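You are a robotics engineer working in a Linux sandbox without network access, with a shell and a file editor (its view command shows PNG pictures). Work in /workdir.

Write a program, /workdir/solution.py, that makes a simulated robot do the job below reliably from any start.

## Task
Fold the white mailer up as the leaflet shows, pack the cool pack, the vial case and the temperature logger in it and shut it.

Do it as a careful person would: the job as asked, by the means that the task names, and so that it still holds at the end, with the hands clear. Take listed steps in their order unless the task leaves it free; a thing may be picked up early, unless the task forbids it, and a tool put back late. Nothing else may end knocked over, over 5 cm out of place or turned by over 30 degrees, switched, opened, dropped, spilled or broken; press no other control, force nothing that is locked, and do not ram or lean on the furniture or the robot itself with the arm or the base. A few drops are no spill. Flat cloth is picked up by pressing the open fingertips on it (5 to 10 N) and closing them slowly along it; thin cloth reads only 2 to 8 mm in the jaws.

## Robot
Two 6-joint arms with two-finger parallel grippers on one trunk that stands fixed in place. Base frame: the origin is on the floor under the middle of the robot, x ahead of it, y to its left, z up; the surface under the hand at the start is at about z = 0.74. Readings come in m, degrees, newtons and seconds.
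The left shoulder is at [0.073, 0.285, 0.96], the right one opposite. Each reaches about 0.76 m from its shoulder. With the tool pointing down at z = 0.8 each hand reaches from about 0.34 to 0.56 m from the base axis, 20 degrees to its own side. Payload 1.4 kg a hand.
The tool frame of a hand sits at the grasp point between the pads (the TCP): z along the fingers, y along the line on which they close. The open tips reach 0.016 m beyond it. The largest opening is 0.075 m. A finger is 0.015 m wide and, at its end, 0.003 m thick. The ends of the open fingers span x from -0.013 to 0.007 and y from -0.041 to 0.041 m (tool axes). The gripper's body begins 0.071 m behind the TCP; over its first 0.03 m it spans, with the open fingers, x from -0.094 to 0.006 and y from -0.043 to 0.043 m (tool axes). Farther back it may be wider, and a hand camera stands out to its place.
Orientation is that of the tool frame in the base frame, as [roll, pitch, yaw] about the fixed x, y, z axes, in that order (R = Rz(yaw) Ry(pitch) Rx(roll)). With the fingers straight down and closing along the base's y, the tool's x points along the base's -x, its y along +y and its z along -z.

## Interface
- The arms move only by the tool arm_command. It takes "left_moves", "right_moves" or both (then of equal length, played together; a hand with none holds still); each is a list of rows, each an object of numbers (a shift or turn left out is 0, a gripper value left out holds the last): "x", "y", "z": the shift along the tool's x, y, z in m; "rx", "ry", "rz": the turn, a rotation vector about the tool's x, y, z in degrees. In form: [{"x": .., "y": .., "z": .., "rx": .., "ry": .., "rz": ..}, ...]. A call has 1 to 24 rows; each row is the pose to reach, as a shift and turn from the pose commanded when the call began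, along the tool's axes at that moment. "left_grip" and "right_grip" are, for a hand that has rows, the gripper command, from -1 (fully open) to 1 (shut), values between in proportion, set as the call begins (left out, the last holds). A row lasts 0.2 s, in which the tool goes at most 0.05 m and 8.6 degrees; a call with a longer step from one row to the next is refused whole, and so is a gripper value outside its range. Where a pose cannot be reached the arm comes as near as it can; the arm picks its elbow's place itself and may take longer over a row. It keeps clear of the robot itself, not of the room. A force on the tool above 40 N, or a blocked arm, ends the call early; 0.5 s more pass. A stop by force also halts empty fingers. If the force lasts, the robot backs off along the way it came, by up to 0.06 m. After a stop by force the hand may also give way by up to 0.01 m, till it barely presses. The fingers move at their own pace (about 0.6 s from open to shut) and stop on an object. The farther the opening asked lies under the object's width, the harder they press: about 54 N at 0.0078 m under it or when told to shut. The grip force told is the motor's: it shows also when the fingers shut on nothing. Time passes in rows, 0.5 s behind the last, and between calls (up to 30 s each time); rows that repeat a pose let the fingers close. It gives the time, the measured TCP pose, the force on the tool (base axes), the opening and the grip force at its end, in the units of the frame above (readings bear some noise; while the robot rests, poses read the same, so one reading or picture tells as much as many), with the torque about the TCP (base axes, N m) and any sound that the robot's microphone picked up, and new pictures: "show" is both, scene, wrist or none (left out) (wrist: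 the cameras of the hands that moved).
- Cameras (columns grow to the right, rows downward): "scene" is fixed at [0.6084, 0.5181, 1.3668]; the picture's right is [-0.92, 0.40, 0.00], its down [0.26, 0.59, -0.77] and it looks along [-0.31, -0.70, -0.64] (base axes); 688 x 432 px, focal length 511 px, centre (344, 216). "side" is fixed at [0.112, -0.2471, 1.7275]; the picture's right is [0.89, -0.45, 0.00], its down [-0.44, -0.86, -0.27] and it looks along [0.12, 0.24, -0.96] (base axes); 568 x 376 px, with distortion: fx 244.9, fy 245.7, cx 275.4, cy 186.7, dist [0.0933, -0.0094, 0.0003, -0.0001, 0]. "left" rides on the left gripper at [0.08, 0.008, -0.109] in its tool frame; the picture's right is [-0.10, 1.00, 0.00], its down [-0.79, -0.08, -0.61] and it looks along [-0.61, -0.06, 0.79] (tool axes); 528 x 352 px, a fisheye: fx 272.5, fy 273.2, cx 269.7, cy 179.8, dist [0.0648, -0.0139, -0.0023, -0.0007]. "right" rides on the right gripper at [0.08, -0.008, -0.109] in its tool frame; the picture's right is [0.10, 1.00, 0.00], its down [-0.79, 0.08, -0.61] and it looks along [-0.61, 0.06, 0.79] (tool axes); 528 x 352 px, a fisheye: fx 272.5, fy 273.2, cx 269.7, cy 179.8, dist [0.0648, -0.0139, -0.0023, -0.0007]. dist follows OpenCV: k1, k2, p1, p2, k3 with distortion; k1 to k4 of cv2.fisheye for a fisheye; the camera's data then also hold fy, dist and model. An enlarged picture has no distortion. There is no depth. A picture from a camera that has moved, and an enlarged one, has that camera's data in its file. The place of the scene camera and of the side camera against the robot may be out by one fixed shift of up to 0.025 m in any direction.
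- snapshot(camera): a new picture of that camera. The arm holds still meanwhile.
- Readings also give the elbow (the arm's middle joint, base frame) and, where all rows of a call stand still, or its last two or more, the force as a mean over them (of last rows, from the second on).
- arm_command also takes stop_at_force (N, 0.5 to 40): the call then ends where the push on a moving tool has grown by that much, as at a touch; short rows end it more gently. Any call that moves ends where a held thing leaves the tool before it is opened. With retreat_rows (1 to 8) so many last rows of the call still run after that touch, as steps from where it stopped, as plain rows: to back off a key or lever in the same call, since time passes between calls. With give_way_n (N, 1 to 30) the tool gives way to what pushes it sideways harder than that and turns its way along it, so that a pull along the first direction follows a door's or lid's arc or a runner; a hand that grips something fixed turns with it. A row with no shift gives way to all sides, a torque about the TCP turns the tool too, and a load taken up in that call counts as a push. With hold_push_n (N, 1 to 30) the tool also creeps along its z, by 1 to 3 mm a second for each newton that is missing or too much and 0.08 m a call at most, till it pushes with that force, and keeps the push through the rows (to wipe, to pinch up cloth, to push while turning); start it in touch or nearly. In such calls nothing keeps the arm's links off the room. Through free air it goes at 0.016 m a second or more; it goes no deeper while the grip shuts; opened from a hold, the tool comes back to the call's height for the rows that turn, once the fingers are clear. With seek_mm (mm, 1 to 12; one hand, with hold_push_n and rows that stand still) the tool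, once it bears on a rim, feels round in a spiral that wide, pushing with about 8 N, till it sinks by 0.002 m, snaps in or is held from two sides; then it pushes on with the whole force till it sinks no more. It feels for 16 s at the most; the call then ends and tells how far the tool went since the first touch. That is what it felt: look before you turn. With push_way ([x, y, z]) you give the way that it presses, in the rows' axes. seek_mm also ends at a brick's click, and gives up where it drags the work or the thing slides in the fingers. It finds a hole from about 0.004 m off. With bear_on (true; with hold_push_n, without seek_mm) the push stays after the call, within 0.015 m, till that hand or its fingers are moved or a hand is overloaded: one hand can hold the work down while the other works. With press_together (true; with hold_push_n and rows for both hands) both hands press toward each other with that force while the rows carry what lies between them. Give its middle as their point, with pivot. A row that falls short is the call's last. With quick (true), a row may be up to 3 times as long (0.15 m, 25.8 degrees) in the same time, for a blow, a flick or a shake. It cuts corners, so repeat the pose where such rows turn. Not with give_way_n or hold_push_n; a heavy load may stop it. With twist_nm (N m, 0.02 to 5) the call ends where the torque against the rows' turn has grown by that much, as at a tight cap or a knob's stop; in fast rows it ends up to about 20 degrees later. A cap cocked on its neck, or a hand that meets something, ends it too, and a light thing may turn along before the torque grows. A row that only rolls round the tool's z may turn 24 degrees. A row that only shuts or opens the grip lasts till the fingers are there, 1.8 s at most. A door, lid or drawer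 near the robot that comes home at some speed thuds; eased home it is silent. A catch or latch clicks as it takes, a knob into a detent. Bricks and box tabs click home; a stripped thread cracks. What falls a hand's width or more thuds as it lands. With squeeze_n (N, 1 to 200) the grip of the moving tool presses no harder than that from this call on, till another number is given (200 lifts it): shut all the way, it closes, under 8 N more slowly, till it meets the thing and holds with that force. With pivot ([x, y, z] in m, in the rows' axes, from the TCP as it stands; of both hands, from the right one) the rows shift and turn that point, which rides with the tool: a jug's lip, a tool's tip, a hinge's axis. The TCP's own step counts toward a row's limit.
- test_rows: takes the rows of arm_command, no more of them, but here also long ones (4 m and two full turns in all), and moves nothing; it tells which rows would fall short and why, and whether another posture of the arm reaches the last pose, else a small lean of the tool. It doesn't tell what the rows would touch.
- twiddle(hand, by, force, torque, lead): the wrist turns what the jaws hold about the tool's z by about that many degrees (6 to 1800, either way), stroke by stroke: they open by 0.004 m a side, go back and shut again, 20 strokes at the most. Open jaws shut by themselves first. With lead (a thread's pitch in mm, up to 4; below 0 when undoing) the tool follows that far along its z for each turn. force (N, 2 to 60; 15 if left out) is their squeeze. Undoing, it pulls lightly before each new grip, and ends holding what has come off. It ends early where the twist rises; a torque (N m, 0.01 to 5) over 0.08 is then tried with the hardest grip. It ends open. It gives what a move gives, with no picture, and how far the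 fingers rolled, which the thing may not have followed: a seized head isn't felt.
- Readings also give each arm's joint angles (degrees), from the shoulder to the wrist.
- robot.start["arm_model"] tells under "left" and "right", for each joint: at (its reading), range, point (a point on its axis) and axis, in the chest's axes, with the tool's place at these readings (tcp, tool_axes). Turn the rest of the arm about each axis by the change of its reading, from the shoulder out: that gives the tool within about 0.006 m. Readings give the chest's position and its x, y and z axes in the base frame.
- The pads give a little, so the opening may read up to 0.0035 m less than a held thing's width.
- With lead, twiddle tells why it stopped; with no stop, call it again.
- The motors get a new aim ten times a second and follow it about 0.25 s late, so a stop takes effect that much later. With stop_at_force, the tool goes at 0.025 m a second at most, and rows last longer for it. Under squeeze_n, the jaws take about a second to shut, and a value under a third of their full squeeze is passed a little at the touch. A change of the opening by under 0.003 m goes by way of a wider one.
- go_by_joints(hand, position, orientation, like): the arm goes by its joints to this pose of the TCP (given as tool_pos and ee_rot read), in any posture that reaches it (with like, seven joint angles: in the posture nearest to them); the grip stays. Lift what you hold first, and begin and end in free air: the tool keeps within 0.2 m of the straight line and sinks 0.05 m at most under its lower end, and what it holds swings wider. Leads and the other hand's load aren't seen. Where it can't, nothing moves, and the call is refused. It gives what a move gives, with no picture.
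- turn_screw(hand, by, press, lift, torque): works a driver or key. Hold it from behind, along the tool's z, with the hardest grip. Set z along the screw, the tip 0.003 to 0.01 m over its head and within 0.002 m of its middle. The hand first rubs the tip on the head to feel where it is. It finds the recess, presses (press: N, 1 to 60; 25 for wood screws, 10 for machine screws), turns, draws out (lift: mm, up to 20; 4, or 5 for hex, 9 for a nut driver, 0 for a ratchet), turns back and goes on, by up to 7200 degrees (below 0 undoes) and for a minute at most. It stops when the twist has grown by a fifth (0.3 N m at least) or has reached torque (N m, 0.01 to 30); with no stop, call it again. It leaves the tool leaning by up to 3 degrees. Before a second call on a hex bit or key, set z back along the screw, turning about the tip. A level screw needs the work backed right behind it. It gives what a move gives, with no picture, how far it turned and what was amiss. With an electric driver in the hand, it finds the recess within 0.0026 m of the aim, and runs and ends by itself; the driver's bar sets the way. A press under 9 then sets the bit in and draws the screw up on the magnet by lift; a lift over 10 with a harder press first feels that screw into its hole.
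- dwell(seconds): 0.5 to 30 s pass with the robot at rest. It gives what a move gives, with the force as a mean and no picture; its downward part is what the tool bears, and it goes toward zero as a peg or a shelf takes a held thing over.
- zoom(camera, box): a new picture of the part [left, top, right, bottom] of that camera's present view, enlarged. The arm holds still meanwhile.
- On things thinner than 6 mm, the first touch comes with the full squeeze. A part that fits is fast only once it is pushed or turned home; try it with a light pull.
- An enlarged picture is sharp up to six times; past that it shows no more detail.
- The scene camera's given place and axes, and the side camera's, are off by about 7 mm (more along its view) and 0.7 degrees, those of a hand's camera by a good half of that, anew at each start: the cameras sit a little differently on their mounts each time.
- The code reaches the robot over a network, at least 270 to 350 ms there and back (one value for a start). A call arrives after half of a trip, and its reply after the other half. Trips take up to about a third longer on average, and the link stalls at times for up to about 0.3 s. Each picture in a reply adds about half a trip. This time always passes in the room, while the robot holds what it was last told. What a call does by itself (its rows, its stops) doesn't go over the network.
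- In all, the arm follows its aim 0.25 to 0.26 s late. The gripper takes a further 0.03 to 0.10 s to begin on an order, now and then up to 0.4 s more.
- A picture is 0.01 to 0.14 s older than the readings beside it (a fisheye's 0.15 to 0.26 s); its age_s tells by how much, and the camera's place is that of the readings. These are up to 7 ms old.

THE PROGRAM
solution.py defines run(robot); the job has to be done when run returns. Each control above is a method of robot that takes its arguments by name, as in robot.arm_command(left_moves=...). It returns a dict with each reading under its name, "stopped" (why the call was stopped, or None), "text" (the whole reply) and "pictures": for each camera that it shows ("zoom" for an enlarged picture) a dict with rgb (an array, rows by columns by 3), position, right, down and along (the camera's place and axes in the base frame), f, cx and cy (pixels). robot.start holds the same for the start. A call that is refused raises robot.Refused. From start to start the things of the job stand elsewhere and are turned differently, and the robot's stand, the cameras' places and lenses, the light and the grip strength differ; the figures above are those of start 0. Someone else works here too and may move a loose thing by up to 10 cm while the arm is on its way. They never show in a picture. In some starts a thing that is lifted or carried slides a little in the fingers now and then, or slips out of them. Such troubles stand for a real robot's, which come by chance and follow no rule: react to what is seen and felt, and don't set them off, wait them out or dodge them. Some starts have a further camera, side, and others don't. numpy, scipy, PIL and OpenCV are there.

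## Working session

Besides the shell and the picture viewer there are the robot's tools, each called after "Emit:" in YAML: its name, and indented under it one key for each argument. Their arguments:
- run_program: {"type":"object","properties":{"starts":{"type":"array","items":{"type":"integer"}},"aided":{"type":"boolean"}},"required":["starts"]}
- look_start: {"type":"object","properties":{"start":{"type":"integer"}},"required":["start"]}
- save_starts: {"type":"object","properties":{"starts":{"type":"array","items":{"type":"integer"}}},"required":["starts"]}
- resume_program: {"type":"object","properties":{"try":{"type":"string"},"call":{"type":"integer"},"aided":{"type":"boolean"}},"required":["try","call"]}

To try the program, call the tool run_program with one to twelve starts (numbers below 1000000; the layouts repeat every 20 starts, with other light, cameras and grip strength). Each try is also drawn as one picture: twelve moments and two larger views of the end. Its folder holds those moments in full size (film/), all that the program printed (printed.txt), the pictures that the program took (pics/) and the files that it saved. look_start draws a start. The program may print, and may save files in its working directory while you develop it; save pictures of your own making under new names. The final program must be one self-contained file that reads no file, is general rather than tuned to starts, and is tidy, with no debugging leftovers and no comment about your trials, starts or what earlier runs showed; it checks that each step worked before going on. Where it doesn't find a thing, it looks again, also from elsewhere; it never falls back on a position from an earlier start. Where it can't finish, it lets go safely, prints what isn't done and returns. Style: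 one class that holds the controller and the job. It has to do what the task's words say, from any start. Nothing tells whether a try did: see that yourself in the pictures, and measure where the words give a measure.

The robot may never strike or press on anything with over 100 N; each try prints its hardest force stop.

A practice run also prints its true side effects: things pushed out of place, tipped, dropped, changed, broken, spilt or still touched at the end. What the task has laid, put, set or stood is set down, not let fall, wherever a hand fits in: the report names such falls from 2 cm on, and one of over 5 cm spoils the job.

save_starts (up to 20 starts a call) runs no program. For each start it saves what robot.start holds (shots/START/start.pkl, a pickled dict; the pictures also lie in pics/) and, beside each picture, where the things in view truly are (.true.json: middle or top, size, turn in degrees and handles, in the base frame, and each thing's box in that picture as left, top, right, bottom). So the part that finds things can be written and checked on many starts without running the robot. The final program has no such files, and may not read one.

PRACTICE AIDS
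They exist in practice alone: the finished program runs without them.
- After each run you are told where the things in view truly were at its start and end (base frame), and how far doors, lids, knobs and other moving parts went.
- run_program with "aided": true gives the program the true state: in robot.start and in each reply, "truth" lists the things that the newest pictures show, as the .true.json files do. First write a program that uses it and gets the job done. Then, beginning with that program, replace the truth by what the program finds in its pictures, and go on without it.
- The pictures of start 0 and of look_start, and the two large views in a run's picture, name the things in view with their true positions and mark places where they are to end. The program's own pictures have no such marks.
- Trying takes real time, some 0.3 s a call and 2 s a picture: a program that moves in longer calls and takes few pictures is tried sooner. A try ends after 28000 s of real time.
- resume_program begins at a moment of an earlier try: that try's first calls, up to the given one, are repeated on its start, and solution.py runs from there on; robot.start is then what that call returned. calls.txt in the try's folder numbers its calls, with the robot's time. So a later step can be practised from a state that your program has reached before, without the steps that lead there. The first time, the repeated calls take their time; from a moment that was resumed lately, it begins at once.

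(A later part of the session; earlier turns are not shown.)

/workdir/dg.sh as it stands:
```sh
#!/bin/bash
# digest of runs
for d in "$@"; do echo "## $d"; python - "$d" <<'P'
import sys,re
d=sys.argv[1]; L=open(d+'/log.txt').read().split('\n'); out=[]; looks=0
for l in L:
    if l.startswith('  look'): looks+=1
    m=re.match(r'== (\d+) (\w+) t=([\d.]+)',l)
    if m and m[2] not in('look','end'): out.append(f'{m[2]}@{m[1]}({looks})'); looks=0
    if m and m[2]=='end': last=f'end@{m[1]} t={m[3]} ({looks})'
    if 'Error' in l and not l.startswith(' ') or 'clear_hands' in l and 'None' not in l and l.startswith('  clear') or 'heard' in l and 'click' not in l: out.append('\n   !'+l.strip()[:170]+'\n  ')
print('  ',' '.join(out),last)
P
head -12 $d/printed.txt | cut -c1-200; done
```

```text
truly, at the end (base frame, m): white mailer middle [0.402, -0.049, 0.741], turned -90.0 degrees; white mailer inside top [0.406, -0.049, 0.743], turned -90.0 degrees; vial case middle [0.403, -0.055, 0.752], turned 89.0 degrees; temperature logger middle [0.398, -0.099, 0.751], turned -90.0 degrees; white mailer right wall top middle [0.401, -0.139, 0.801], turned to 80.2 degrees (shut 90.0, open 0.0); white mailer left wall top middle [0.403, 0.041, 0.8], turned to 94.8 degrees (shut 90.0, open 0.0); white mailer left front ear middle [0.372, 0.041, 0.771], turned to 89.4 degrees (shut 90.0, open 0.0); white mailer right outer wall middle [0.401, -0.142, 0.771], turned to 89.6 degrees (shut 90.0, open 0.0); white mailer right lid wing middle [0.403, -0.129, 0.777], turned to 94.1 degrees (shut 90.0, open 0.0); white mailer left lid wing middle [0.404, 0.033, 0.777], turned to 89.0 degrees (shut 90.0, open 0.0); white mailer left outer wall middle [0.403, 0.045, 0.771], turned to 89.6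 degrees (shut 90.0, open 0.0); white mailer right inner wall middle [0.401, -0.135, 0.773], turned to 99.0 degrees (shut 90.0, open 0.0); white mailer left inner wall middle [0.403, 0.037, 0.771], turned to 84.5 degrees (shut 90.0, open 0.0); white mailer left back ear middle [0.431, 0.041, 0.769], turned to 89.5 degrees (shut 90.0, open 0.0); white mailer lid middle [0.402, -0.049, 0.798], turned to 91.3 degrees (shut 90.0, open 0.0); white mailer front wall middle [0.349, -0.049, 0.771], turned to 87.3 degrees (shut 90.0, open 0.0)
truly, parts that move: white mailer right front ear turns from 90 (shut) to 0 (open) degrees: -0 at the start, -73.2 to 167.6 on the way, 89.4 at the end; white mailer right wall top turns from 90 (shut) to 0 (open) degrees: -0 at the start, -0 to 96.2 on the way, 80.2 at the end; white mailer left front ear turns from 90 (shut) to 0 (open) degrees: -0 at the start, -73.2 to 161.2 on the way, 89.4 at the end; white mailer right outer wall turns from 90 (shut) to 0 (open) degrees: -0 at the start, -0.5 to 90.5 on the way, 89.6 at the end; white mailer right inner wall turns from 90 (shut) to 0 (open) degrees: -0 at the start, -0.1 to 109.8 on the way, 99 at the end; white mailer left wall top turns from 90 (shut) to 0 (open) degrees: -0 at the start, -0.1 to 95.9 on the way, 94.8 at the end; white mailer left outer wall turns from 90 (shut) to 0 (open) degrees: -0 at the start, -0.2 to 90.5 on the way, 89.6 at the end; white mailer left inner wall turns from 90 (shut) to 0 (open) degrees: -0 at the start, -0.1 to 109.8 on the way, 84.5 at the end
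Trying again for a lifted lid: stopped in row 7 (left hand): the arm was blocked (hand on something outside); the commanded pose is now the measured one
Trying again for a lifted lid: stopped in row 7 (left hand): the arm was blocked (hand on something outside); the commanded pose is now the measured one
Trying again for a lifted lid: stopped in row 7 (left hand): the arm was blocked (hand on something outside); the commanded pose is now the measured one
Trying again for a lifted lid: stopped in row 7 (left hand): the arm was blocked (hand on something outside); the commanded pose is now the measured one

start 57: the program ran to its end; ended at 1133 s after 485 calls; force stops 0; side effects: none; picture: runs/065_start57/film.png
truly, at the start (base frame, m): white mailer middle [0.369, -0.084, 0.741], turned -104.0 degrees; cool pack middle [0.503, 0.185, 0.748], turned -131.0 degrees; white mailer inside top [0.373, -0.085, 0.743], turned -104.0 degrees; vial case middle [0.524, -0.326, 0.749], turned 161.0 degrees; temperature logger middle [0.396, -0.427, 0.748], turned 151.0 degrees; white mailer right inner wall middle [0.323, -0.266, 0.741], turned to -0.0 degrees (shut 90.0, open 0.0); white mailer right wall top middle [0.331, -0.235, 0.741], turned to -0.0 degrees (shut 90.0, open 0.0); white mailer right outer wall middle [0.339, -0.203, 0.741], turned to -0.0 degrees (shut 90.0, open 0.0); white mailer right back ear middle [0.419, -0.213, 0.741], turned to 0.0 degrees (shut 90.0, open 0.0); white mailer left front ear middle [0.32, 0.044, 0.741], turned to -0.0 degrees (shut 90.0, open 0.0); white mailer right lid wing middle [0.499, -0.224, 0.741], turned to 0.0 degrees (shut 90.0, open 0.0); white mailer right front ear middle [0.264,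 -0.173, 0.741], turned to -0.0 degrees (shut 90.0, open 0.0); white mailer front wall middle [0.291, -0.064, 0.741], turned to 0.0 degrees (shut 90.0, open 0.0); white mailer left outer wall middle [0.4, 0.035, 0.741], turned to -0.0 degrees (shut 90.0, open 0.0); white mailer left wall top middle [0.408, 0.067, 0.741], turned to -0.0 degrees (shut 90.0, open 0.0); white mailer left inner wall middle [0.416, 0.098, 0.741], turned to -0.0 degrees (shut 90.0, open 0.0)
truly, at the end (base frame, m): white mailer middle [0.416, -0.044, 0.741], turned -89.0 degrees; cool pack middle [0.414, 0.002, 0.751], turned -91.0 degrees; white mailer inside top [0.42, -0.044, 0.743], turned -89.0 degrees; temperature logger middle [0.415, -0.094, 0.751], turned 92.0 degrees; white mailer right wall top middle [0.417, -0.134, 0.801], turned to 82.5 degrees (shut 90.0, open 0.0); white mailer left wall top middle [0.415, 0.046, 0.8], turned to 93.0 degrees (shut 90.0, open 0.0); white mailer right front ear middle [0.387, -0.135, 0.771], turned to 89.4 degrees (shut 90.0, open 0.0); white mailer right lid wing middle [0.418, -0.127, 0.777], turned to 89.0 degrees (shut 90.0, open 0.0); white mailer left lid wing middle [0.416, 0.038, 0.777], turned to 89.0 degrees (shut 90.0, open 0.0); white mailer right outer wall middle [0.417, -0.138, 0.771], turned to 89.6 degrees (shut 90.0, open 0.0); white mailer left front ear middle [0.384, 0.045, 0.771], turned to 89.4 degrees (shut 90.0, open 0.0); white mailer left outer wall middle [0.415, 0.049, 0.771], turned to 89.5 degrees (shut 90.0, open 0.0); white mailer right inner wall middle [0.417, -0.131, 0.773], turned to 96.7 degrees (shut 90.0, open 0.0); white mailer left inner wall middle [0.415, 0.042, 0.771], turned to 86.2 degrees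 (shut 90.0, open 0.0); white mailer right back ear middle [0.445, -0.134, 0.769], turned to 89.5 degrees (shut 90.0, open 0.0); white mailer left back ear middle [0.443, 0.046, 0.769], turned to 89.5 degrees (shut 90.0, open 0.0)
truly, parts that move: white mailer right inner wall turns from 90 (shut) to 0 (open) degrees: -0 at the start, -0 to 109.3 on the way, 96.7 at the end; white mailer right wall top turns from 90 (shut) to 0 (open) degrees: -0 at the start, -0.5 to 97.2 on the way, 82.5 at the end; white mailer right outer wall turns from 90 (shut) to 0 (open) degrees: -0 at the start, -0.9 to 90.5 on the way, 89.6 at the end; white mailer right back ear turns from 90 (shut) to 0 (open) degrees: 0 at the start, -57.4 to 157.5 on the way, 89.5 at the end; white mailer left front ear turns from 90 (shut) to 0 (open) degrees: -0 at the start, -52.3 to 167.8 on the way, 89.4 at the end; white mailer right lid wing turns from 90 (shut) to 0 (open) degrees: 0 at the start, 0 to 161.8 on the way, 89 at the end; white mailer right front ear turns from 90 (shut) to 0 (open) degrees: -0 at the start, -52.3 to 165.9 on the way, 89.4 at the end; white mailer front wall turns from 90 (shut) to 0 (open) degrees: 0 at the start, 0 to 153.6 on the way, 87.4 at the end
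```

```bash
cd /workdir; ./dg.sh runs/065_start38 runs/065_start50 runs/065_start52 | cut -c1-260 | head -120
```

```text
## runs/065_start38
   prepare@37(3) lift_lid@77(3) pry_walls@119(4) raise_walls@175(3) turn_ears@246(2) lock_sides@331(2) pack_all@434(8) 
   !RuntimeError: the mailer's shape can't be made out
   end@492 t=1266.7 (5)
## runs/065_start50
   prepare@52(2) lift_lid@78(2) pry_walls@120(4) raise_walls@171(2) turn_ears@241(2) lock_sides@323(2) 
   !clear_hands the right hand can't reach that far
   pack_all@378(4) turn_flaps@438(4) 
   !clear_hands stopped in row 3 (right hand): the arm was blocked (hand on something outside); the commanded pose is now the measured one
   
   !clear_hands the mailer doesn't slide into place
   
   !clear_hands the mailer doesn't slide into place
   
   !clear_hands the mailer doesn't slide into place
   
   !RuntimeError: gave up on a shut lid
   end@657 t=1652.6 (25)
Trying again for a packed vial case: the right hand can't reach that far
While letting go: the right hand can't reach that far
Trying again for a shut lid: stopped in row 3 (right hand): the arm was blocked (hand on something outside); the commanded pose is now the measured one
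Trying again for a shut lid: the mailer doesn't slide into place
Trying again for a shut lid: the mailer doesn't slide into place
Trying again for a shut lid: the mailer doesn't slide into place
## runs/065_start52
   prepare@51(2) 
   !clear_hands stopped in row 7 (left hand): the arm was blocked (hand on something outside); the commanded pose is now the measured one
   
   !clear_hands stopped in row 7 (left hand): the arm was blocked (hand on something outside); the commanded pose is now the measured one
   
   !clear_hands stopped in row 7 (left hand): the arm was blocked (hand on something outside); the commanded pose is now the measured one
   
   !clear_hands stopped in row 7 (left hand): the arm was blocked (hand on something outside); the commanded pose is now the measured one
   lift_lid@148(9) pry_walls@188(4) raise_walls@240(2) turn_ears@313(2) lock_sides@396(2) pack_all@450(4) turn_flaps@502(3) shut@532(1) end@532 t=1246.5 (0)
Trying again for a lifted lid: stopped in row 7 (left hand): the arm was blocked (hand on something outside); the commanded pose is now the measured one
Trying again for a lifted lid: stopped in row 7 (left hand): the arm was blocked (hand on something outside); the commanded pose is now the measured one
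Trying again for a lifted lid: stopped in row 7 (left hand): the arm was blocked (hand on something outside); the commanded pose is now the measured one
Trying again for a lifted lid: stopped in row 7 (left hand): the arm was blocked (hand on something outside); the commanded pose is now the measured one
```

```bash
cd /workdir; awk '$1>=300 || /look|==|item|clear/' runs/065_start38/log.txt | awk '/^== 286|^== 2[89][0-9]/{p=1} p' | cut -c1-230 | sed -n 1,95p
```

```text
== 299 look t=718.8 real=1043
300 holding:1459 r [-66.2 248.8 149.5] e[-0.2 -2.3 -0.5] |  
301 hold_side:1438 l [-11.   71.1 108.9] e[-1.   1.1  0.9] w40 |  
302 hold_side:1439 l [-8.3 68.7 44.8] e[ 1.7 -1.3  3.8] w40 |  
303 hold_side:1440 l [-8.9 84.4 43.8] e[ 1.1 -0.8  2.8] w9 g39 |  
304 hold_side:1441 l [-9.8 82.5 42.3] e[ 0.2 -2.7  1.3] F[  0.   0. -14.] w9 g40 |  
305 raise_side:1619 (l e[ 0.2 -2.6  1.3] f[-1.4  0.  13.8]) r [  0.3 236.3  61.4] e[ 0.3 -0.7  0.6] |  
306 raise_side:1620 r [ -3.6 229.2   6.8] e[-3.6 -1.8  0.2] |  
307 raise_side:1621 r [ -1.7 208.    4.4] e[-1.7  0.9 -4.2] |  
308 raise_side:1622 r [  9.7 173.1  67.6] e[-0.3  0.9 -0.2] F[ 0.  -0.6  0.8] | Ri=24 Rt=10 Ro=27 
309 raise_side:1624 r [ 10.6 150.9  82.5] e[0.6 1.1 1.4] F[ 0.  -0.8  0.6] w63 | Ri=22 Rt=8 Ro=46 
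310 raise_side:1625 r [ 18.9 111.6  79.1] e[0.9 0.6 4.3] F[ 0.  -1.   0.2] w63 | Rt=5 Ri=16 Ro=78 Rbe=87 Rfe=88 
311 raise_side:1626 r [16.1 94.4 79.5] e[-1.9 -1.5  1.2] F[ 0. -2.  0.] w63 | Rt=6 Ro=90 Rbe=90 Rfe=90 
312 fold_side:1653 r [17.  88.6 77.1] e[-1.  -1.1  0.4] F[-0.  -5.4 -4.5] w63 | Rt=19 Ri=24 
313 fold_side:1653 r [16.8 84.8 74.7] e[-1.2 -0.7  0.9] F[-0.  -4.4 -5.6] w64 | Rt=37 Rfe=92 
314 fold_side:1653 r [12.8 74.9 69.7] e[-5.2 -5.8 -0.2] F[-0.  -3.  -5.6] w64 | Rt=65 Rfe=90 
315 fold_side:1653 r [12.  73.6 59.9] e[-6.  -3.6 -4.2] F[ 0.  -1.9 -6.4] w64 | Rt=85 Ri=30 
316 fold_side:1653 r [11.2 72.7 53.5] e[-6.8 -2.9 -5.1] F[ 0.  -0.6 -6.9] w64 | Rt=89 Ri=42 
317 fold_side:1653 r [ 5.1 76.4 40.3] e[-12.9   1.7 -14. ] F[-0.   0.6 -6.9] w64 | Rt=91 Ri=64 
318 fold_side:1658 r [ 3.5 53.  42.6] e[-14.5  -1.3 -10.2] F[ 0.  -1.9 -2.3] w50 | Ri=47 Ro=86 Rt=79 Rbe=89 
319 fold_side:1658 r [ 6.2 54.6 36.4] e[-11.8  -0.4  -9.2] F[ 0.  -1.6 -2. ] w44 | Ri=50 Ro=88 Rt=83 
320 fold_side:1658 r [10.1 56.6 30.4] e[-7.9 -1.6 -3.5] F[ 0.  -1.5 -1.3] w40 | Ri=54 Rt=88 
321 fold_side:1662 r [15.7 83.2 22.2] e[-2.3 -2.5 -1.6] w17 g18 | Ri=91 Rt=78 dp[1.6 0.1 0.8]
322 fold_side:1666 r [16.  86.9 22.4] e[-2.   1.6 -0.4] w9 g21 | Ri=110 Ro=90 Rt=70 dp[1.6 0.1 0.8]
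323 let_go:1451 l [-8.4 85.5 43.5] e[1.6 0.3 2.5] w9 g39 |  dp[1.6 0.1 0.8]
324 let_go:1453 l [-9.2 85.7 42.6] e[0.8 0.5 1.6] w40 | Lt=75 dp[1.9 0.1 0.5]
325 retire:1465 l [-75.4 247.6 148.4] e[-1.4 -1.2 -1.6] w40 | B=84 dp[2.2 0.6 0.4]
326 latch:1674 r [18.5 76.4 23.1] e[ 0.5 -8.3  0.3] F[ 0. -0. -4.] w10 g12 | Ri=106 Rt=74 Rbe=90 dp[3.7 7.8 1.2]
327 latch:1674 r [20.9 67.8 21.3] e[  2.9 -16.6  -1.5] F[ 0. -0. -6.] w14 g17 | Ri=101 Rt=80 dp[ 5.5 17.   1.3] heard: click
328 latch:1676 r [17.6 82.7 21.8] e[-0.4 -2.6 -1.1] w9 g11 |  dp[3.2 5.3 0.4]
329 latch:1679 r [17.7 83.5 21.5] e[-0.3 -1.8 -1.3] w36 |  dp[3.1 4.8 0.6]
330 retire:1465 r [-67.4 248.6 149.7] e[-1.4 -2.5 -0.3] w36 |  dp[2.9 4.8 0.5]
331 look:1065 l [-46.2 115.4 150.3] e[-0.5  2.2  1.1] w75 r [-42.  116.  147.1] e[ 0.1  1.4 -2.1] w75 |  dp[2.9 4.8 0.5]
  look [399.8 -43.8  -0.4] err [ 0.   0.3 -0. ] sh 0.66 4s F=89 B=84 Lfe=90 Lbe=90 Lo=90 Lt=88/75 Li=98/104 Rfe=90 Rbe=90 Rw=14 Ro=89 Rt=86/79 Ri=94/100 amiss ['base', 'B', 'Rfe', 'Rbe']
== 331 look t=794.5 real=1133
== 331 lock_sides t=794.5 real=1133
== 331 end t=794.5 real=1134
332 step_aside:1164 r [-59.6 233.6 159.7] e[-1.6 -3.  -0.3] w75 |  
333 step_aside:1164 r [-58.9 234.6 160.1] e[-0.9 -2.1  0.1] w75 |  
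334 travel:1138 l [192.6 274.9  74.2] e[0.2 1.1 0.3] w75 |  
  item cool pack [606.3 250.1  76.4] err [6.5 4.  0.8]
335 step_aside:1164 r [-58.4 234.6 160.5] e[-0.4 -2.1  0.5] w75 |  
336 park:1275 l [194.1 274.6  75.3] e[1.8 0.8 1.4] w75 |  
  item cool pack [604.1 248.6  76.7] err [4.2 2.5 1.1]
337 look:1065 l [-45.6 115.8 146.9] e[-0.9  2.3 -2.3] w75 r [-42.9 115.1 148. ] e[ 0.1  0.9 -1.2] w75 |  
  look [399.8 -43.7  -0.4] err [0.  0.4 0.1] sh 0.65 2s F=89 B=84 Lfe=90 Lbe=90 Lo=90 Lt=88/75 Li=98/104 Rfe=90 Rbe=90 Rw=14 Ro=89 Rt=86/79 Ri=94/100 amiss ['base', 'B']
== 337 look t=817.0 real=1161
338 step_aside:1164 r [-58.9 234.2 159.1] e[-0.6 -2.5 -0.9] w75 |  
339 step_aside:1164 r [-58.3 234.2 159.9] e[ 0.  -2.6 -0.1] w75 |  
340 travel:1138 l [188.2 274.8  78.7] e[-0.   0.6  2.1] w75 |  
  item cool pack [602.5 248.8  76. ] err [2.6 2.7 0.4]
341 pick:1181 l [200.1 293.4  42.8] e[-0.8 -0.3  3.3] w70 |  
342 pick:1182 l [201.8 292.2  15.9] e[ 0.9 -1.6  4.4] w70 |  
343 pick:1183 l [204.5 292.4  19.1] e[ 3.6 -1.4  7.5] w33 |   stopped in row 1 (left hand): the held thing left the tool; the commanded pose is now the measured one
344 pick:1183 r [-59.2 235.5 160. ] e[-0.9 -1.2  0. ] w75 |  
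345 pick:1183 l [206.7 293.   21.7] e[ 5.8 -0.7 10.1] |  
346 release:1197 l [202.9 292.6  15.4] e[ 2.  -1.1  3.8] w75 |  
347 release:1198 l [199.3 294.2  69.4] e[-1.6  0.5 -7.2] w75 |  
348 step_aside:1164 r [-59.2 236.1 160. ] e[-0.9 -0.7  0. ] w75 |  
349 travel:1138 l [185.7 275.4  77.7] e[-0.7  0.7  1.2] w75 |  
  item cool pack [633.7 243.8  77.7] err [2.8 2.9 0.1]
352 step_aside:1164 r [-59.2 236.1 160. ] e[-0.9 -0.6  0. ] w75 |  
353 travel:1138 l [213.9 270.8  70.2] e[-4.3  1.4 -6.4] w75 |  
  item cool pack [642.4 248.6  77.7] err [11.5  7.7  0.1]
354 step_aside:1164 r [-58.7 236.1 160.4] e[-0.3 -0.6  0.4] w75 |  
355 park:1275 l [215.5 270.4  72.8] e[-2.7  1.  -3.8] w75 |  
  item cool pack [636.9 245.4  77.4] err [ 6.   4.4 -0.2]
356 look:1065 l [-44.  115.8 149.8] e[0.6 2.2 0.6] w75 r [-42.2 116.1 149.3] e[0.9 1.9 0.1] w75 |  
  look [399.7 -43.9  -0.4] err [-0.1  0.2 -0. ] sh 0.65 3s F=89 B=84 Lfe=90 Lbe=90 Lo=90 Lt=88/75 Li=98/104 Rfe=90 Rbe=90 Rw=13 Ro=89 Rt=86/79 Ri=94/100 amiss ['base', 'lid', 'Lfe', 'Rfe']
== 356 look t=866.8 real=1223
357 step_aside:1164 r [-57.7 235.4 160.4] e[ 0.2 -1.2  0.4] w75 |  
358 step_aside:1164 r [-57.7 235.4 160.4] e[ 0.2 -1.2  0.4] w75 |  
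359 travel:1138 l [214.1 269.1  70.5] e[-3.2  2.5 -1.9] w75 |  
  item cool pack [646.4 248.7  78.4] err [15.5  7.8  0.8]
360 step_aside:1164 r [-57.7 235.4 160.4] e[ 0.2 -1.2  0.4] w75 |  
361 park:1275 l [215.8 268.7  73.1] e[-1.5  2.   0.8] w75 |  
  item cool pack [636.5 244.6  77.7] err [5.6 3.7 0.1]
362 look:1065 l [-43.2 115.1 148.6] e[ 1.5  1.6 -0.7] w75 r [-42.7 115.3 149.7] e[0.4 1.1 0.5] w75 |  
  look [399.9 -43.6  -0.4] err [0.1 0.5 0. ] sh 0.65 3s F=89 B=84 Lfe=90 Lbe=90 Lo=90 Lt=88/75 Li=98/104 Rfe=90 Rbe=90 Rw=13 Ro=89 Rt=86/79 Ri=94/100 amiss ['base', 'B', 'Lfe', 'Rfe']
== 362 look t=886.9 real=1251
363 step_aside:1164 r [-58.2 235.9 159.5] e[ 0.1 -0.9 -0.5] w75 |  
364 step_aside:1164 r [-57.7 236.2 159.5] e[ 0.7 -0.6 -0.5] w75 |  
365 travel:1138 l [219.1 288.8  88. ] e[-0.2 -0.9  4. ] w75 |  
  item cool pack [632.7 241.8  76.8] err [ 1.8  0.9 -0.8]
366 bear:1395 l [228.7 287.   55.6] e[-2.2  0.   1.6] |  
367 bear:1396 l [231.7 286.4  34.5] e[ 0.8 -0.5  5.5] |  
368 bear:1396 l [230.2 286.7  28.7] e[-0.  -0.6  4.1] |  
369 bear:1396 l [230.4 286.7  27.8] e[-0.4 -0.9  3. ] |  
370 bear:1397 l [230.6 286.7  23.1] e[-0.2 -0.3  4.1] |  
371 bear:1398 l [230.  285.3  18.8] e[-0.8 -1.7 -0.2] F[ 0.  0. -5.] |  
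372 drag:1295 l [179.5 313.   18.6] e[ 5.5 -5.5 -0.4] F[ 0.  0. -5.] |  
373 drag:1296 l [171.4 318.4  78.7] e[-2.6 -0.1 -5.3] |  
374 park:1275 l [172.  318.1  79.9] e[-2.  -0.4 -4.1] w75 |  
  item cool pack [581.9 268.3  76.6] err [-0.1  0.   0. ]
375 look:1065 l [-44.5 115.5 147.3] e[ 0.2  1.9 -2. ] w75 r [-42.6 115.7 149.2] e[ 0.5  1.6 -0.1] w75 |  
```

View /workdir/runs/065_start38/film.png

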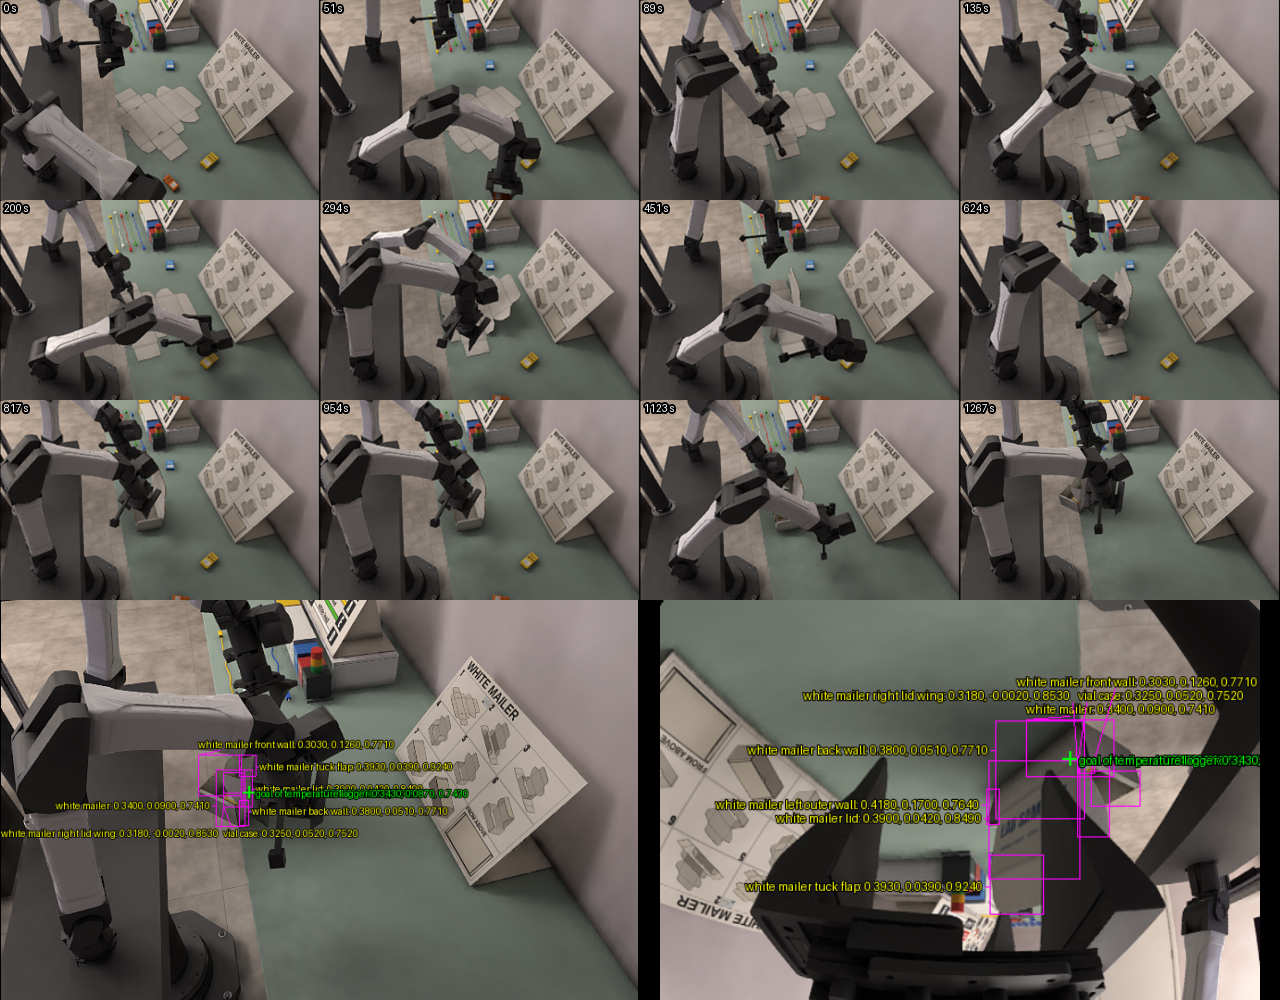

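```bash
cd /workdir; awk '/^== 434 pack_all/{p=1} p' runs/065_start38/log.txt | cut -c1-230 | head -80; grep -n "latch\|click" runs/065_start38/log.txt | cut -c1-200
```

```text
== 434 pack_all t=1057.3 real=1474
== 434 end t=1057.3 real=1474
435 holding:1459 l [-74.4 247.9 150.2] e[-2.3 -1.5  0.2] |  
436 hold_side:1438 r [-11.3  70.8 108.3] e[-1.3  0.8  0.3] w40 |  
437 hold_side:1439 r [-8.  69.  44.4] e[ 2.  -1.   3.4] w40 |  
438 hold_side:1440 r [-8.9 85.5 42.1] e[1.1 0.3 1.1] w9 g39 |  
439 hold_side:1441 r [-8.5 83.6 41. ] e[ 1.5 -1.6  0. ] F[  0.  -0. -14.] w9 g38 |  
440 fold_wing:1724 l [ 83.6 123.  111.5] e[-0.1  1.7  3. ] w50 |  
441 push_round:1510 l [ 30.8 119.6 105.2] e[-5.7 -0.2 -3.2] F[-2.6 -1.   0. ] w49 | Lw=22 dp[-2.1  1.3  1. ]
442 push_round:1510 l [ 18.4 111.6 105. ] e[-0.7  2.5 -3.5] F[-1.4 -1.7  0. ] w49 | Lw=43 dp[-2.2  1.2  1. ]
443 push_round:1510 l [ 10.9  97.6 105.4] e[-0.7  0.6 -3. ] F[-0.8 -2.3  0. ] w49 | Lw=68 dp[-2.2  1.2  1. ]
444 push_round:1510 l [ 11.6  83.4 108.6] e[-0.1  1.4  0.1] F[ 0.1 -2.5  0. ] w50 | Lw=93 dp[-2.2  1.2  1. ]
445 push_round:1510 l [ 15.8  69.1 109. ] e[-1.   0.4  0.5] F[ 1.1 -2.7  0. ] w50 | Lw=118 lid=-2 dp[-2.3  0.8  1.1]
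446 push_round:1510 l [ 21.3  64.3 109.8] e[2.2 0.2 1.3] F[ 1.7 -3.   0. ] w50 | Lw=128 lid=-3 dp[-2.3  0.8  1.1]
447 fold_wing:1726 l [ 48.2  53.6 111.4] e[2.5 9.3 3. ] w11 g4 (r e[ 1.2 -0.9 -0.1] f[ 0.8  0.4 11.6]) | Lw=172 lid=1 
448 fold_wing:1727 l [ 44.4  47.3 108.6] e[-1.2  3.   0.1] w60 | Lw=136 lid=-1 
449 fold_wing:1728 l [-73.5 250.8 150.8] e[-1.4  1.4  0.8] w60 | B=87 
450 let_go:1451 r [-9.6 86.4 41.8] e[0.4 1.2 0.8] w9 g38 |  
451 let_go:1453 r [-9.3 86.2 42.4] e[0.7 1.  1.4] w40 | Rt=78 
452 retire:1465 r [-69.  249.6 149.5] e[-1.1 -1.  -0.5] w40 | Lw=93 
453 look:1065 l [-43.7 116.3 148.9] e[ 1.1  2.8 -0.3] w75 r [-43.7 117.3 147.5] e[-0.8  3.  -1.7] w75 |  
  look [399.7 -45.2  -0.6] err [-0.  -0.1 -0.2] sh 0.63 14s F=89 B=87 Lfe=90 Lbe=90 Lw=92 Lo=90 Lt=88/75 Li=98/104 Rfe=90 Rbe=90 Rw=13 Ro=89 Rt=86/78 Ri=94/101 amiss ['base', 'B']
== 453 look t=1100.7 real=1545
454 holding:1459 r [-67.1 249.9 149.5] e[ 0.1 -0.8 -0.5] |  
455 hold_side:1438 l [-11.3  72.9 108.4] e[-1.3  2.9  0.4] w40 |  
456 hold_side:1439 l [-9.3 70.  44.4] e[0.7 0.  3.4] w40 |  
457 hold_side:1440 l [-9.3 84.7 43. ] e[ 0.7 -0.5  2. ] w9 g29 | Lw=87 
458 hold_side:1441 l [-9.9 82.4 41.6] e[ 0.1 -2.8  0.6] F[  0.   0. -14.] w9 g30 |  
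459 fold_wing:1724 r [ 84.4 122.9 106.7] e[ 0.1  1.6 -1.7] w50 |  
460 push_round:1510 (l e[-0.3 -2.4  0.4] f[-0.2 -1.2 13.5]) r [ 31.3 118.3 106.7] e[-5.9 -1.6 -1.8] F[-2.6 -1.   0. ] w50 | Rw=34 
461 push_round:1510 r [ 20.6 109.5 106.9] e[ 1.4  1.  -1.6] F[-1.3 -1.6  0. ] w50 | Rw=54 
462 push_round:1510 r [ 12.6  95.9 108.3] e[ 0.5 -0.6 -0.2] F[-0.7 -2.2  0. ] w50 | Rw=74 
463 push_round:1510 r [ 12.2  80.9 109.6] e[-0.3  0.1  1.1] F[ 0.2 -2.2  0. ] w50 | Rw=96 
464 push_round:1510 r [ 17.6  67.6 110.1] e[-1.   1.3  1.6] F[ 1. -2.  0.] w50 | Rw=117 lid=-2 
465 fold_wing:1726 (l e[ 4.4 -1.8  4.3] f[ 0.1 -0.8  0.5]) r [ 46.2  70.7 112.1] e[-0.1 26.4  3.6] w12 g3 | Rw=153 lid=2 dp[1.5 0.6 0.2] stopped in row 4 (right hand): the held thing left the tool; the commanded pose is now the me
466 fold_wing:1726 l [-9.8 85.1 41. ] e[ 0.2 -0.1 -0. ] F[  0.   0. -14.] w9 g29 |  
467 fold_wing:1726 (l e[-0.4 -0.1 -0.1] f[-0.4  0.5 15.5]) r [ 51.   54.3 111.1] e[ 4.8 10.   2.6] w11 | Rw=172 Lt=76 dp[2.4 1.6 1.2]
468 fold_wing:1727 r [ 46.1  44.4 110.3] e[-0.2  0.1  1.9] w60 | Rw=134 lid=-1 dp[2.4 1.6 1.2]
469 fold_wing:1728 r [-66.9 250.8 148.8] e[ 0.4  0.  -1.2] w60 |  dp[1.9 1.7 0.9]
470 let_go:1451 l [-10.3  86.   42.3] e[-0.3  0.8  1.3] w9 g30 |  dp[1.7 1.4 0.7]
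471 let_go:1453 l [-11.   84.3  42.2] e[-1.  -0.9  1.2] w40 | Lt=60 Li=85 Lo=86 dp[1.8 2.2 0.7]
472 retire:1465 l [-75.  249.6 147.9] e[-2.2  0.4 -2.1] w40 | Lt=49 Li=65 Lo=58 Rw=93 Lfe=86 Lbe=88 
473 look:1065 l [-48.2 113.7 144.8] e[-3.1  0.3 -4.5] w74 r [-44.1 114.7 148.5] e[-1.5  0.4 -0.7] w75 |  
  look [401.2 -43.9   0.3] err [ 0.1  0.2 -0.2] sh 0.46 36s F=88 B=88 Lfe=90/86 Lbe=90 Lw=87 Lo=58 Lt=88/49 Li=98/65 Rfe=90 Rbe=90 Rw=92 Ro=89 Rt=86/78 Ri=94/101 amiss ['base', 'B', 'lid', 'Lfe', 'Lbe', 'Li', 'Rw']
== 475 look t=1153.3 real=1645
476 holding:1459 r [-71.9 248.6 150.6] e[-0.5 -1.   0.6] |  
477 hold_side:1438 l [  3.2  71.8 108.8] e[0.2 1.8 1. ] w40 |  
478 hold_side:1439 l [28.9 54.8 66.8] e[ 25.9 -15.2  52. ] w40 | Li=70 Lfe=87 Lbe=89 dp[ 25.2 -14.1  -0.3]
479 hold_side:1440 l [35.6 69.4 66.5] e[ 32.6 -19.1  51.6] w1 g37 | Li=72 Lt=47 Lw=86 Lbe=92 Lo=57 dp[ 26.2 -14.3  -0.3]
480 hold_side:1441 l [33.9 68.  60. ] e[ 30.9 -20.5  45.2] F[  0.   0. -14.] w1 g37 |  dp[ 26.2 -14.3  -0.3]
481 fold_tuck:1741 (l e[ 31.6 -21.   45.6] f[-5.3  1.4 25.2]) r [ 66.   80.9 226.5] e[1.8 2.4 0.3] w60 | Li=74 Lt=45 Lfe=90 Lbe=95 dp[ 27.1 -14.3   0.1]
482 fold_tuck:1742 r [ 63.6  36.5 187.4] e[1.7 0.5 3.6] w60 | Lw=87 dp[ 27.2 -14.3  -0.3]
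483 fold_tuck:1743 r [ 83.   37.8 185.6] e[21.1  1.8  1.8] w2 g36 | Li=77 tuck=4 Lt=42 Lfe=93 Lbe=99 Lo=59 lid=1 dp[ 24.8 -14.6  -1.8]
484 fold_tuck:1744 (l e[ 36.8 -20.5  46. ] f[-4.6  1.4 24.9]) r [ 78.3  36.  182.1] e[ 2.3 -0.  26.5] w23 g38 | Li=84 tuck=48 Lt=36 Lw=88 Lfe=94 Lo=60 Lbe=102 lid=-1 dp[ 30.8 -12.4  -1.2]
485 fold_tuck:1745 (l e[ 36.5 -24.1  47. ] f[-4.7  2.  23.5]) r [ 66.6  43.8 180.2] e[14.3  7.8  5.2] w5 g29 | Lfe=97 Lbe=104 dp[ 25.2 -15.   -4.6]
486 fold_tuck:1746 r [ 61.3  42.  182. ] e[11.4  6.   6.8] w40 | tuck=31 Lfe=98 Lbe=106 dp[ 24.9 -15.   -4.7]
487 fold_tuck:1747 r [-72.  248.  149.7] e[-0.6 -1.6 -0.3] w40 | tuck=23 dp[ 25.2 -15.   -4.6]
488 let_go:1451 l [42.  65.1 66.2] e[ 39.  -23.4  51.4] w1 g35 | Li=81 Lt=39 dp[ 25.5 -15.   -4.5]
489 retire:1465 l [-60.6 242.8 148.9] e[ 8.  -7.5 -1.1] w1 g35 | Li=64 Lt=45 Lw=49 Lbe=89 Lo=52 Lfe=85 lid=-5 B=82 dp[-117.1  163.8   -5.3] z(51, 28)
490 look:1065 l [-42.4 116.3 149.6] e[0.8 2.2 0.4] w75 r [-43.6 114.1 148.5] e[ 0.9  0.4 -0.8] w75 | tuck=21 lid=-2 Lw=73 Lt=46 dp[-87.4 132.1 -44.9]
  look [392.2  54.7 -33.7] err [ 78.5 -33.6  11. ] sh 0.09 113s F=-3/89 B=91/82 lid=17/-2 tuck=-3/21 Lfe=90/85 Lbe=60/89 Lw=86/73 Lo=77/52? Lt=88/46 Li=72/64 Rfe=90 Rbe=90 Rw=66/93 Ro=74/90? Rt=86/78 Ri=94/101? amiss ['base', 'F',
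491 look:1065 l [-71.3  92.8 170.4] e[ 0.6  0.1 -1.1] w75 r [-72.2  91.5 170.9] e[ 0.7 -0.4 -0.6] w75 |  dp[-87.3 131.8 -44.3]
  look [294.3  44.9   5.1] err [-19.5 -43.   49.1] sh 0.05 91s F=57/88 B=76/82 lid=-1 tuck=11/20 Lfe=90/85? Lbe=80/89? Lw=63/73 Lo=-1/52? Lt=86/46? Li=58/64 Rfe=90 Rbe=90 Rw=69/93 Ro=79/90 Rt=86/78 Ri=94/101 amiss ['base', 'F', 'B
492 look:1065 l [-24.5 153.6 187.9] e[-0.  -0.7  0.2] w75 r [-26.9 153.3 188.3] e[-0.7 -0.8  0.6] w75 | Lo=50 dp[-87.4 131.8 -44.6]
  look [349.6  55.9  -1.1] err [ 35.8 -32.   43.3] sh 0.07 83s F=80/88 B=91/82 tuck=0/20 Lfe=41/85 Lbe=28/88 Lw=92/73 Lo=50 Lt=87/46 Li=-2/64 Rfe=90 Rbe=90 Rw=82/93 Ro=83/90? Rt=86/78? Ri=94/101? amiss ['base', 'F', 'B', 'lid', 't
Traceback (most recent call last):
  File "/workdir/devwrap.py", line 125, in guarded
    try: f()
         ~^^
  File "/workdir/devwrap.py", line 143, in job
    step(); d.mark(step.__name__); d.save()
    ~~~~^^
  File "/workdir/main.py", line 1856, in turn_flaps
    self.achieve("a folded tuck flap", self.beyond(42, "tuck"), {"tuck": 50, "lid": self.angles["lid"]},
    ~~~~~~~~~~~~^^^^^^^^^^^^^^^^^^^^^^^^^^^^^^^^^^^^^^^^^^^^^^^^^^^^^^^^^^^^^^^^^^^^^^^^^^^^^^^^^^^^^^^^
  File "/workdir/main.py", line 1792, in achieve
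    self.look(expected)
    ~~~~~~~~~^^^^^^^^^^
347:293 latch:1674 l [19.  72.6 26.1] e[  1.  -12.2   3.2] F[ 0.  0. -4.] w9 g37 | Lo=90 Lbe=90 dp[ 2.7 -9.5 -0.1] z(3, 2)
348:294 latch:1674 l [21.1 59.1 24. ] e[  3.1 -25.2   1.3] F[ 0.  0. -6.] w12 g14 | Li=105 Lt=76 dp[  4.7 -23.5  -0.4]
349:295 latch:1674 l [21.1 57.3 19. ] e[  3.1 -26.6  -3.6] F[ 0.  0. -9.] w17 g16 | Li=103 Lt=77 dp[  5.  -27.5  -0.3]
350:296 latch:1674 l [21.2 58.6 18.2] e[  3.2 -25.   -4.3] F[  0.   0. -12.] w20 g19 | Li=102 Lt=78 dp[  5.  -27.5  -0.3]
351:297 latch:1676 l [14.8 86.2 17.6] e[-3.2  0.9 -5.3] w9 g10 | Li=104 Lt=76 dp[-2.2  0.3 -0.7]
352:298 latch:1682 l [-71.9 249.8 149.2] e[-1.  -0.  -0.8] w75 |  dp[-1.9  1.  -0.5]
382:326 latch:1674 r [18.5 76.4 23.1] e[ 0.5 -8.3  0.3] F[ 0. -0. -4.] w10 g12 | Ri=106 Rt=74 Rbe=90 dp[3.7 7.8 1.2]
383:327 latch:1674 r [20.9 67.8 21.3] e[  2.9 -16.6  -1.5] F[ 0. -0. -6.] w14 g17 | Ri=101 Rt=80 dp[ 5.5 17.   1.3] heard: click
384:328 latch:1676 r [17.6 82.7 21.8] e[-0.4 -2.6 -1.1] w9 g11 |  dp[3.2 5.3 0.4]
385:329 latch:1679 r [17.7 83.5 21.5] e[-0.3 -1.8 -1.3] w36 |  dp[3.1 4.8 0.6]
```

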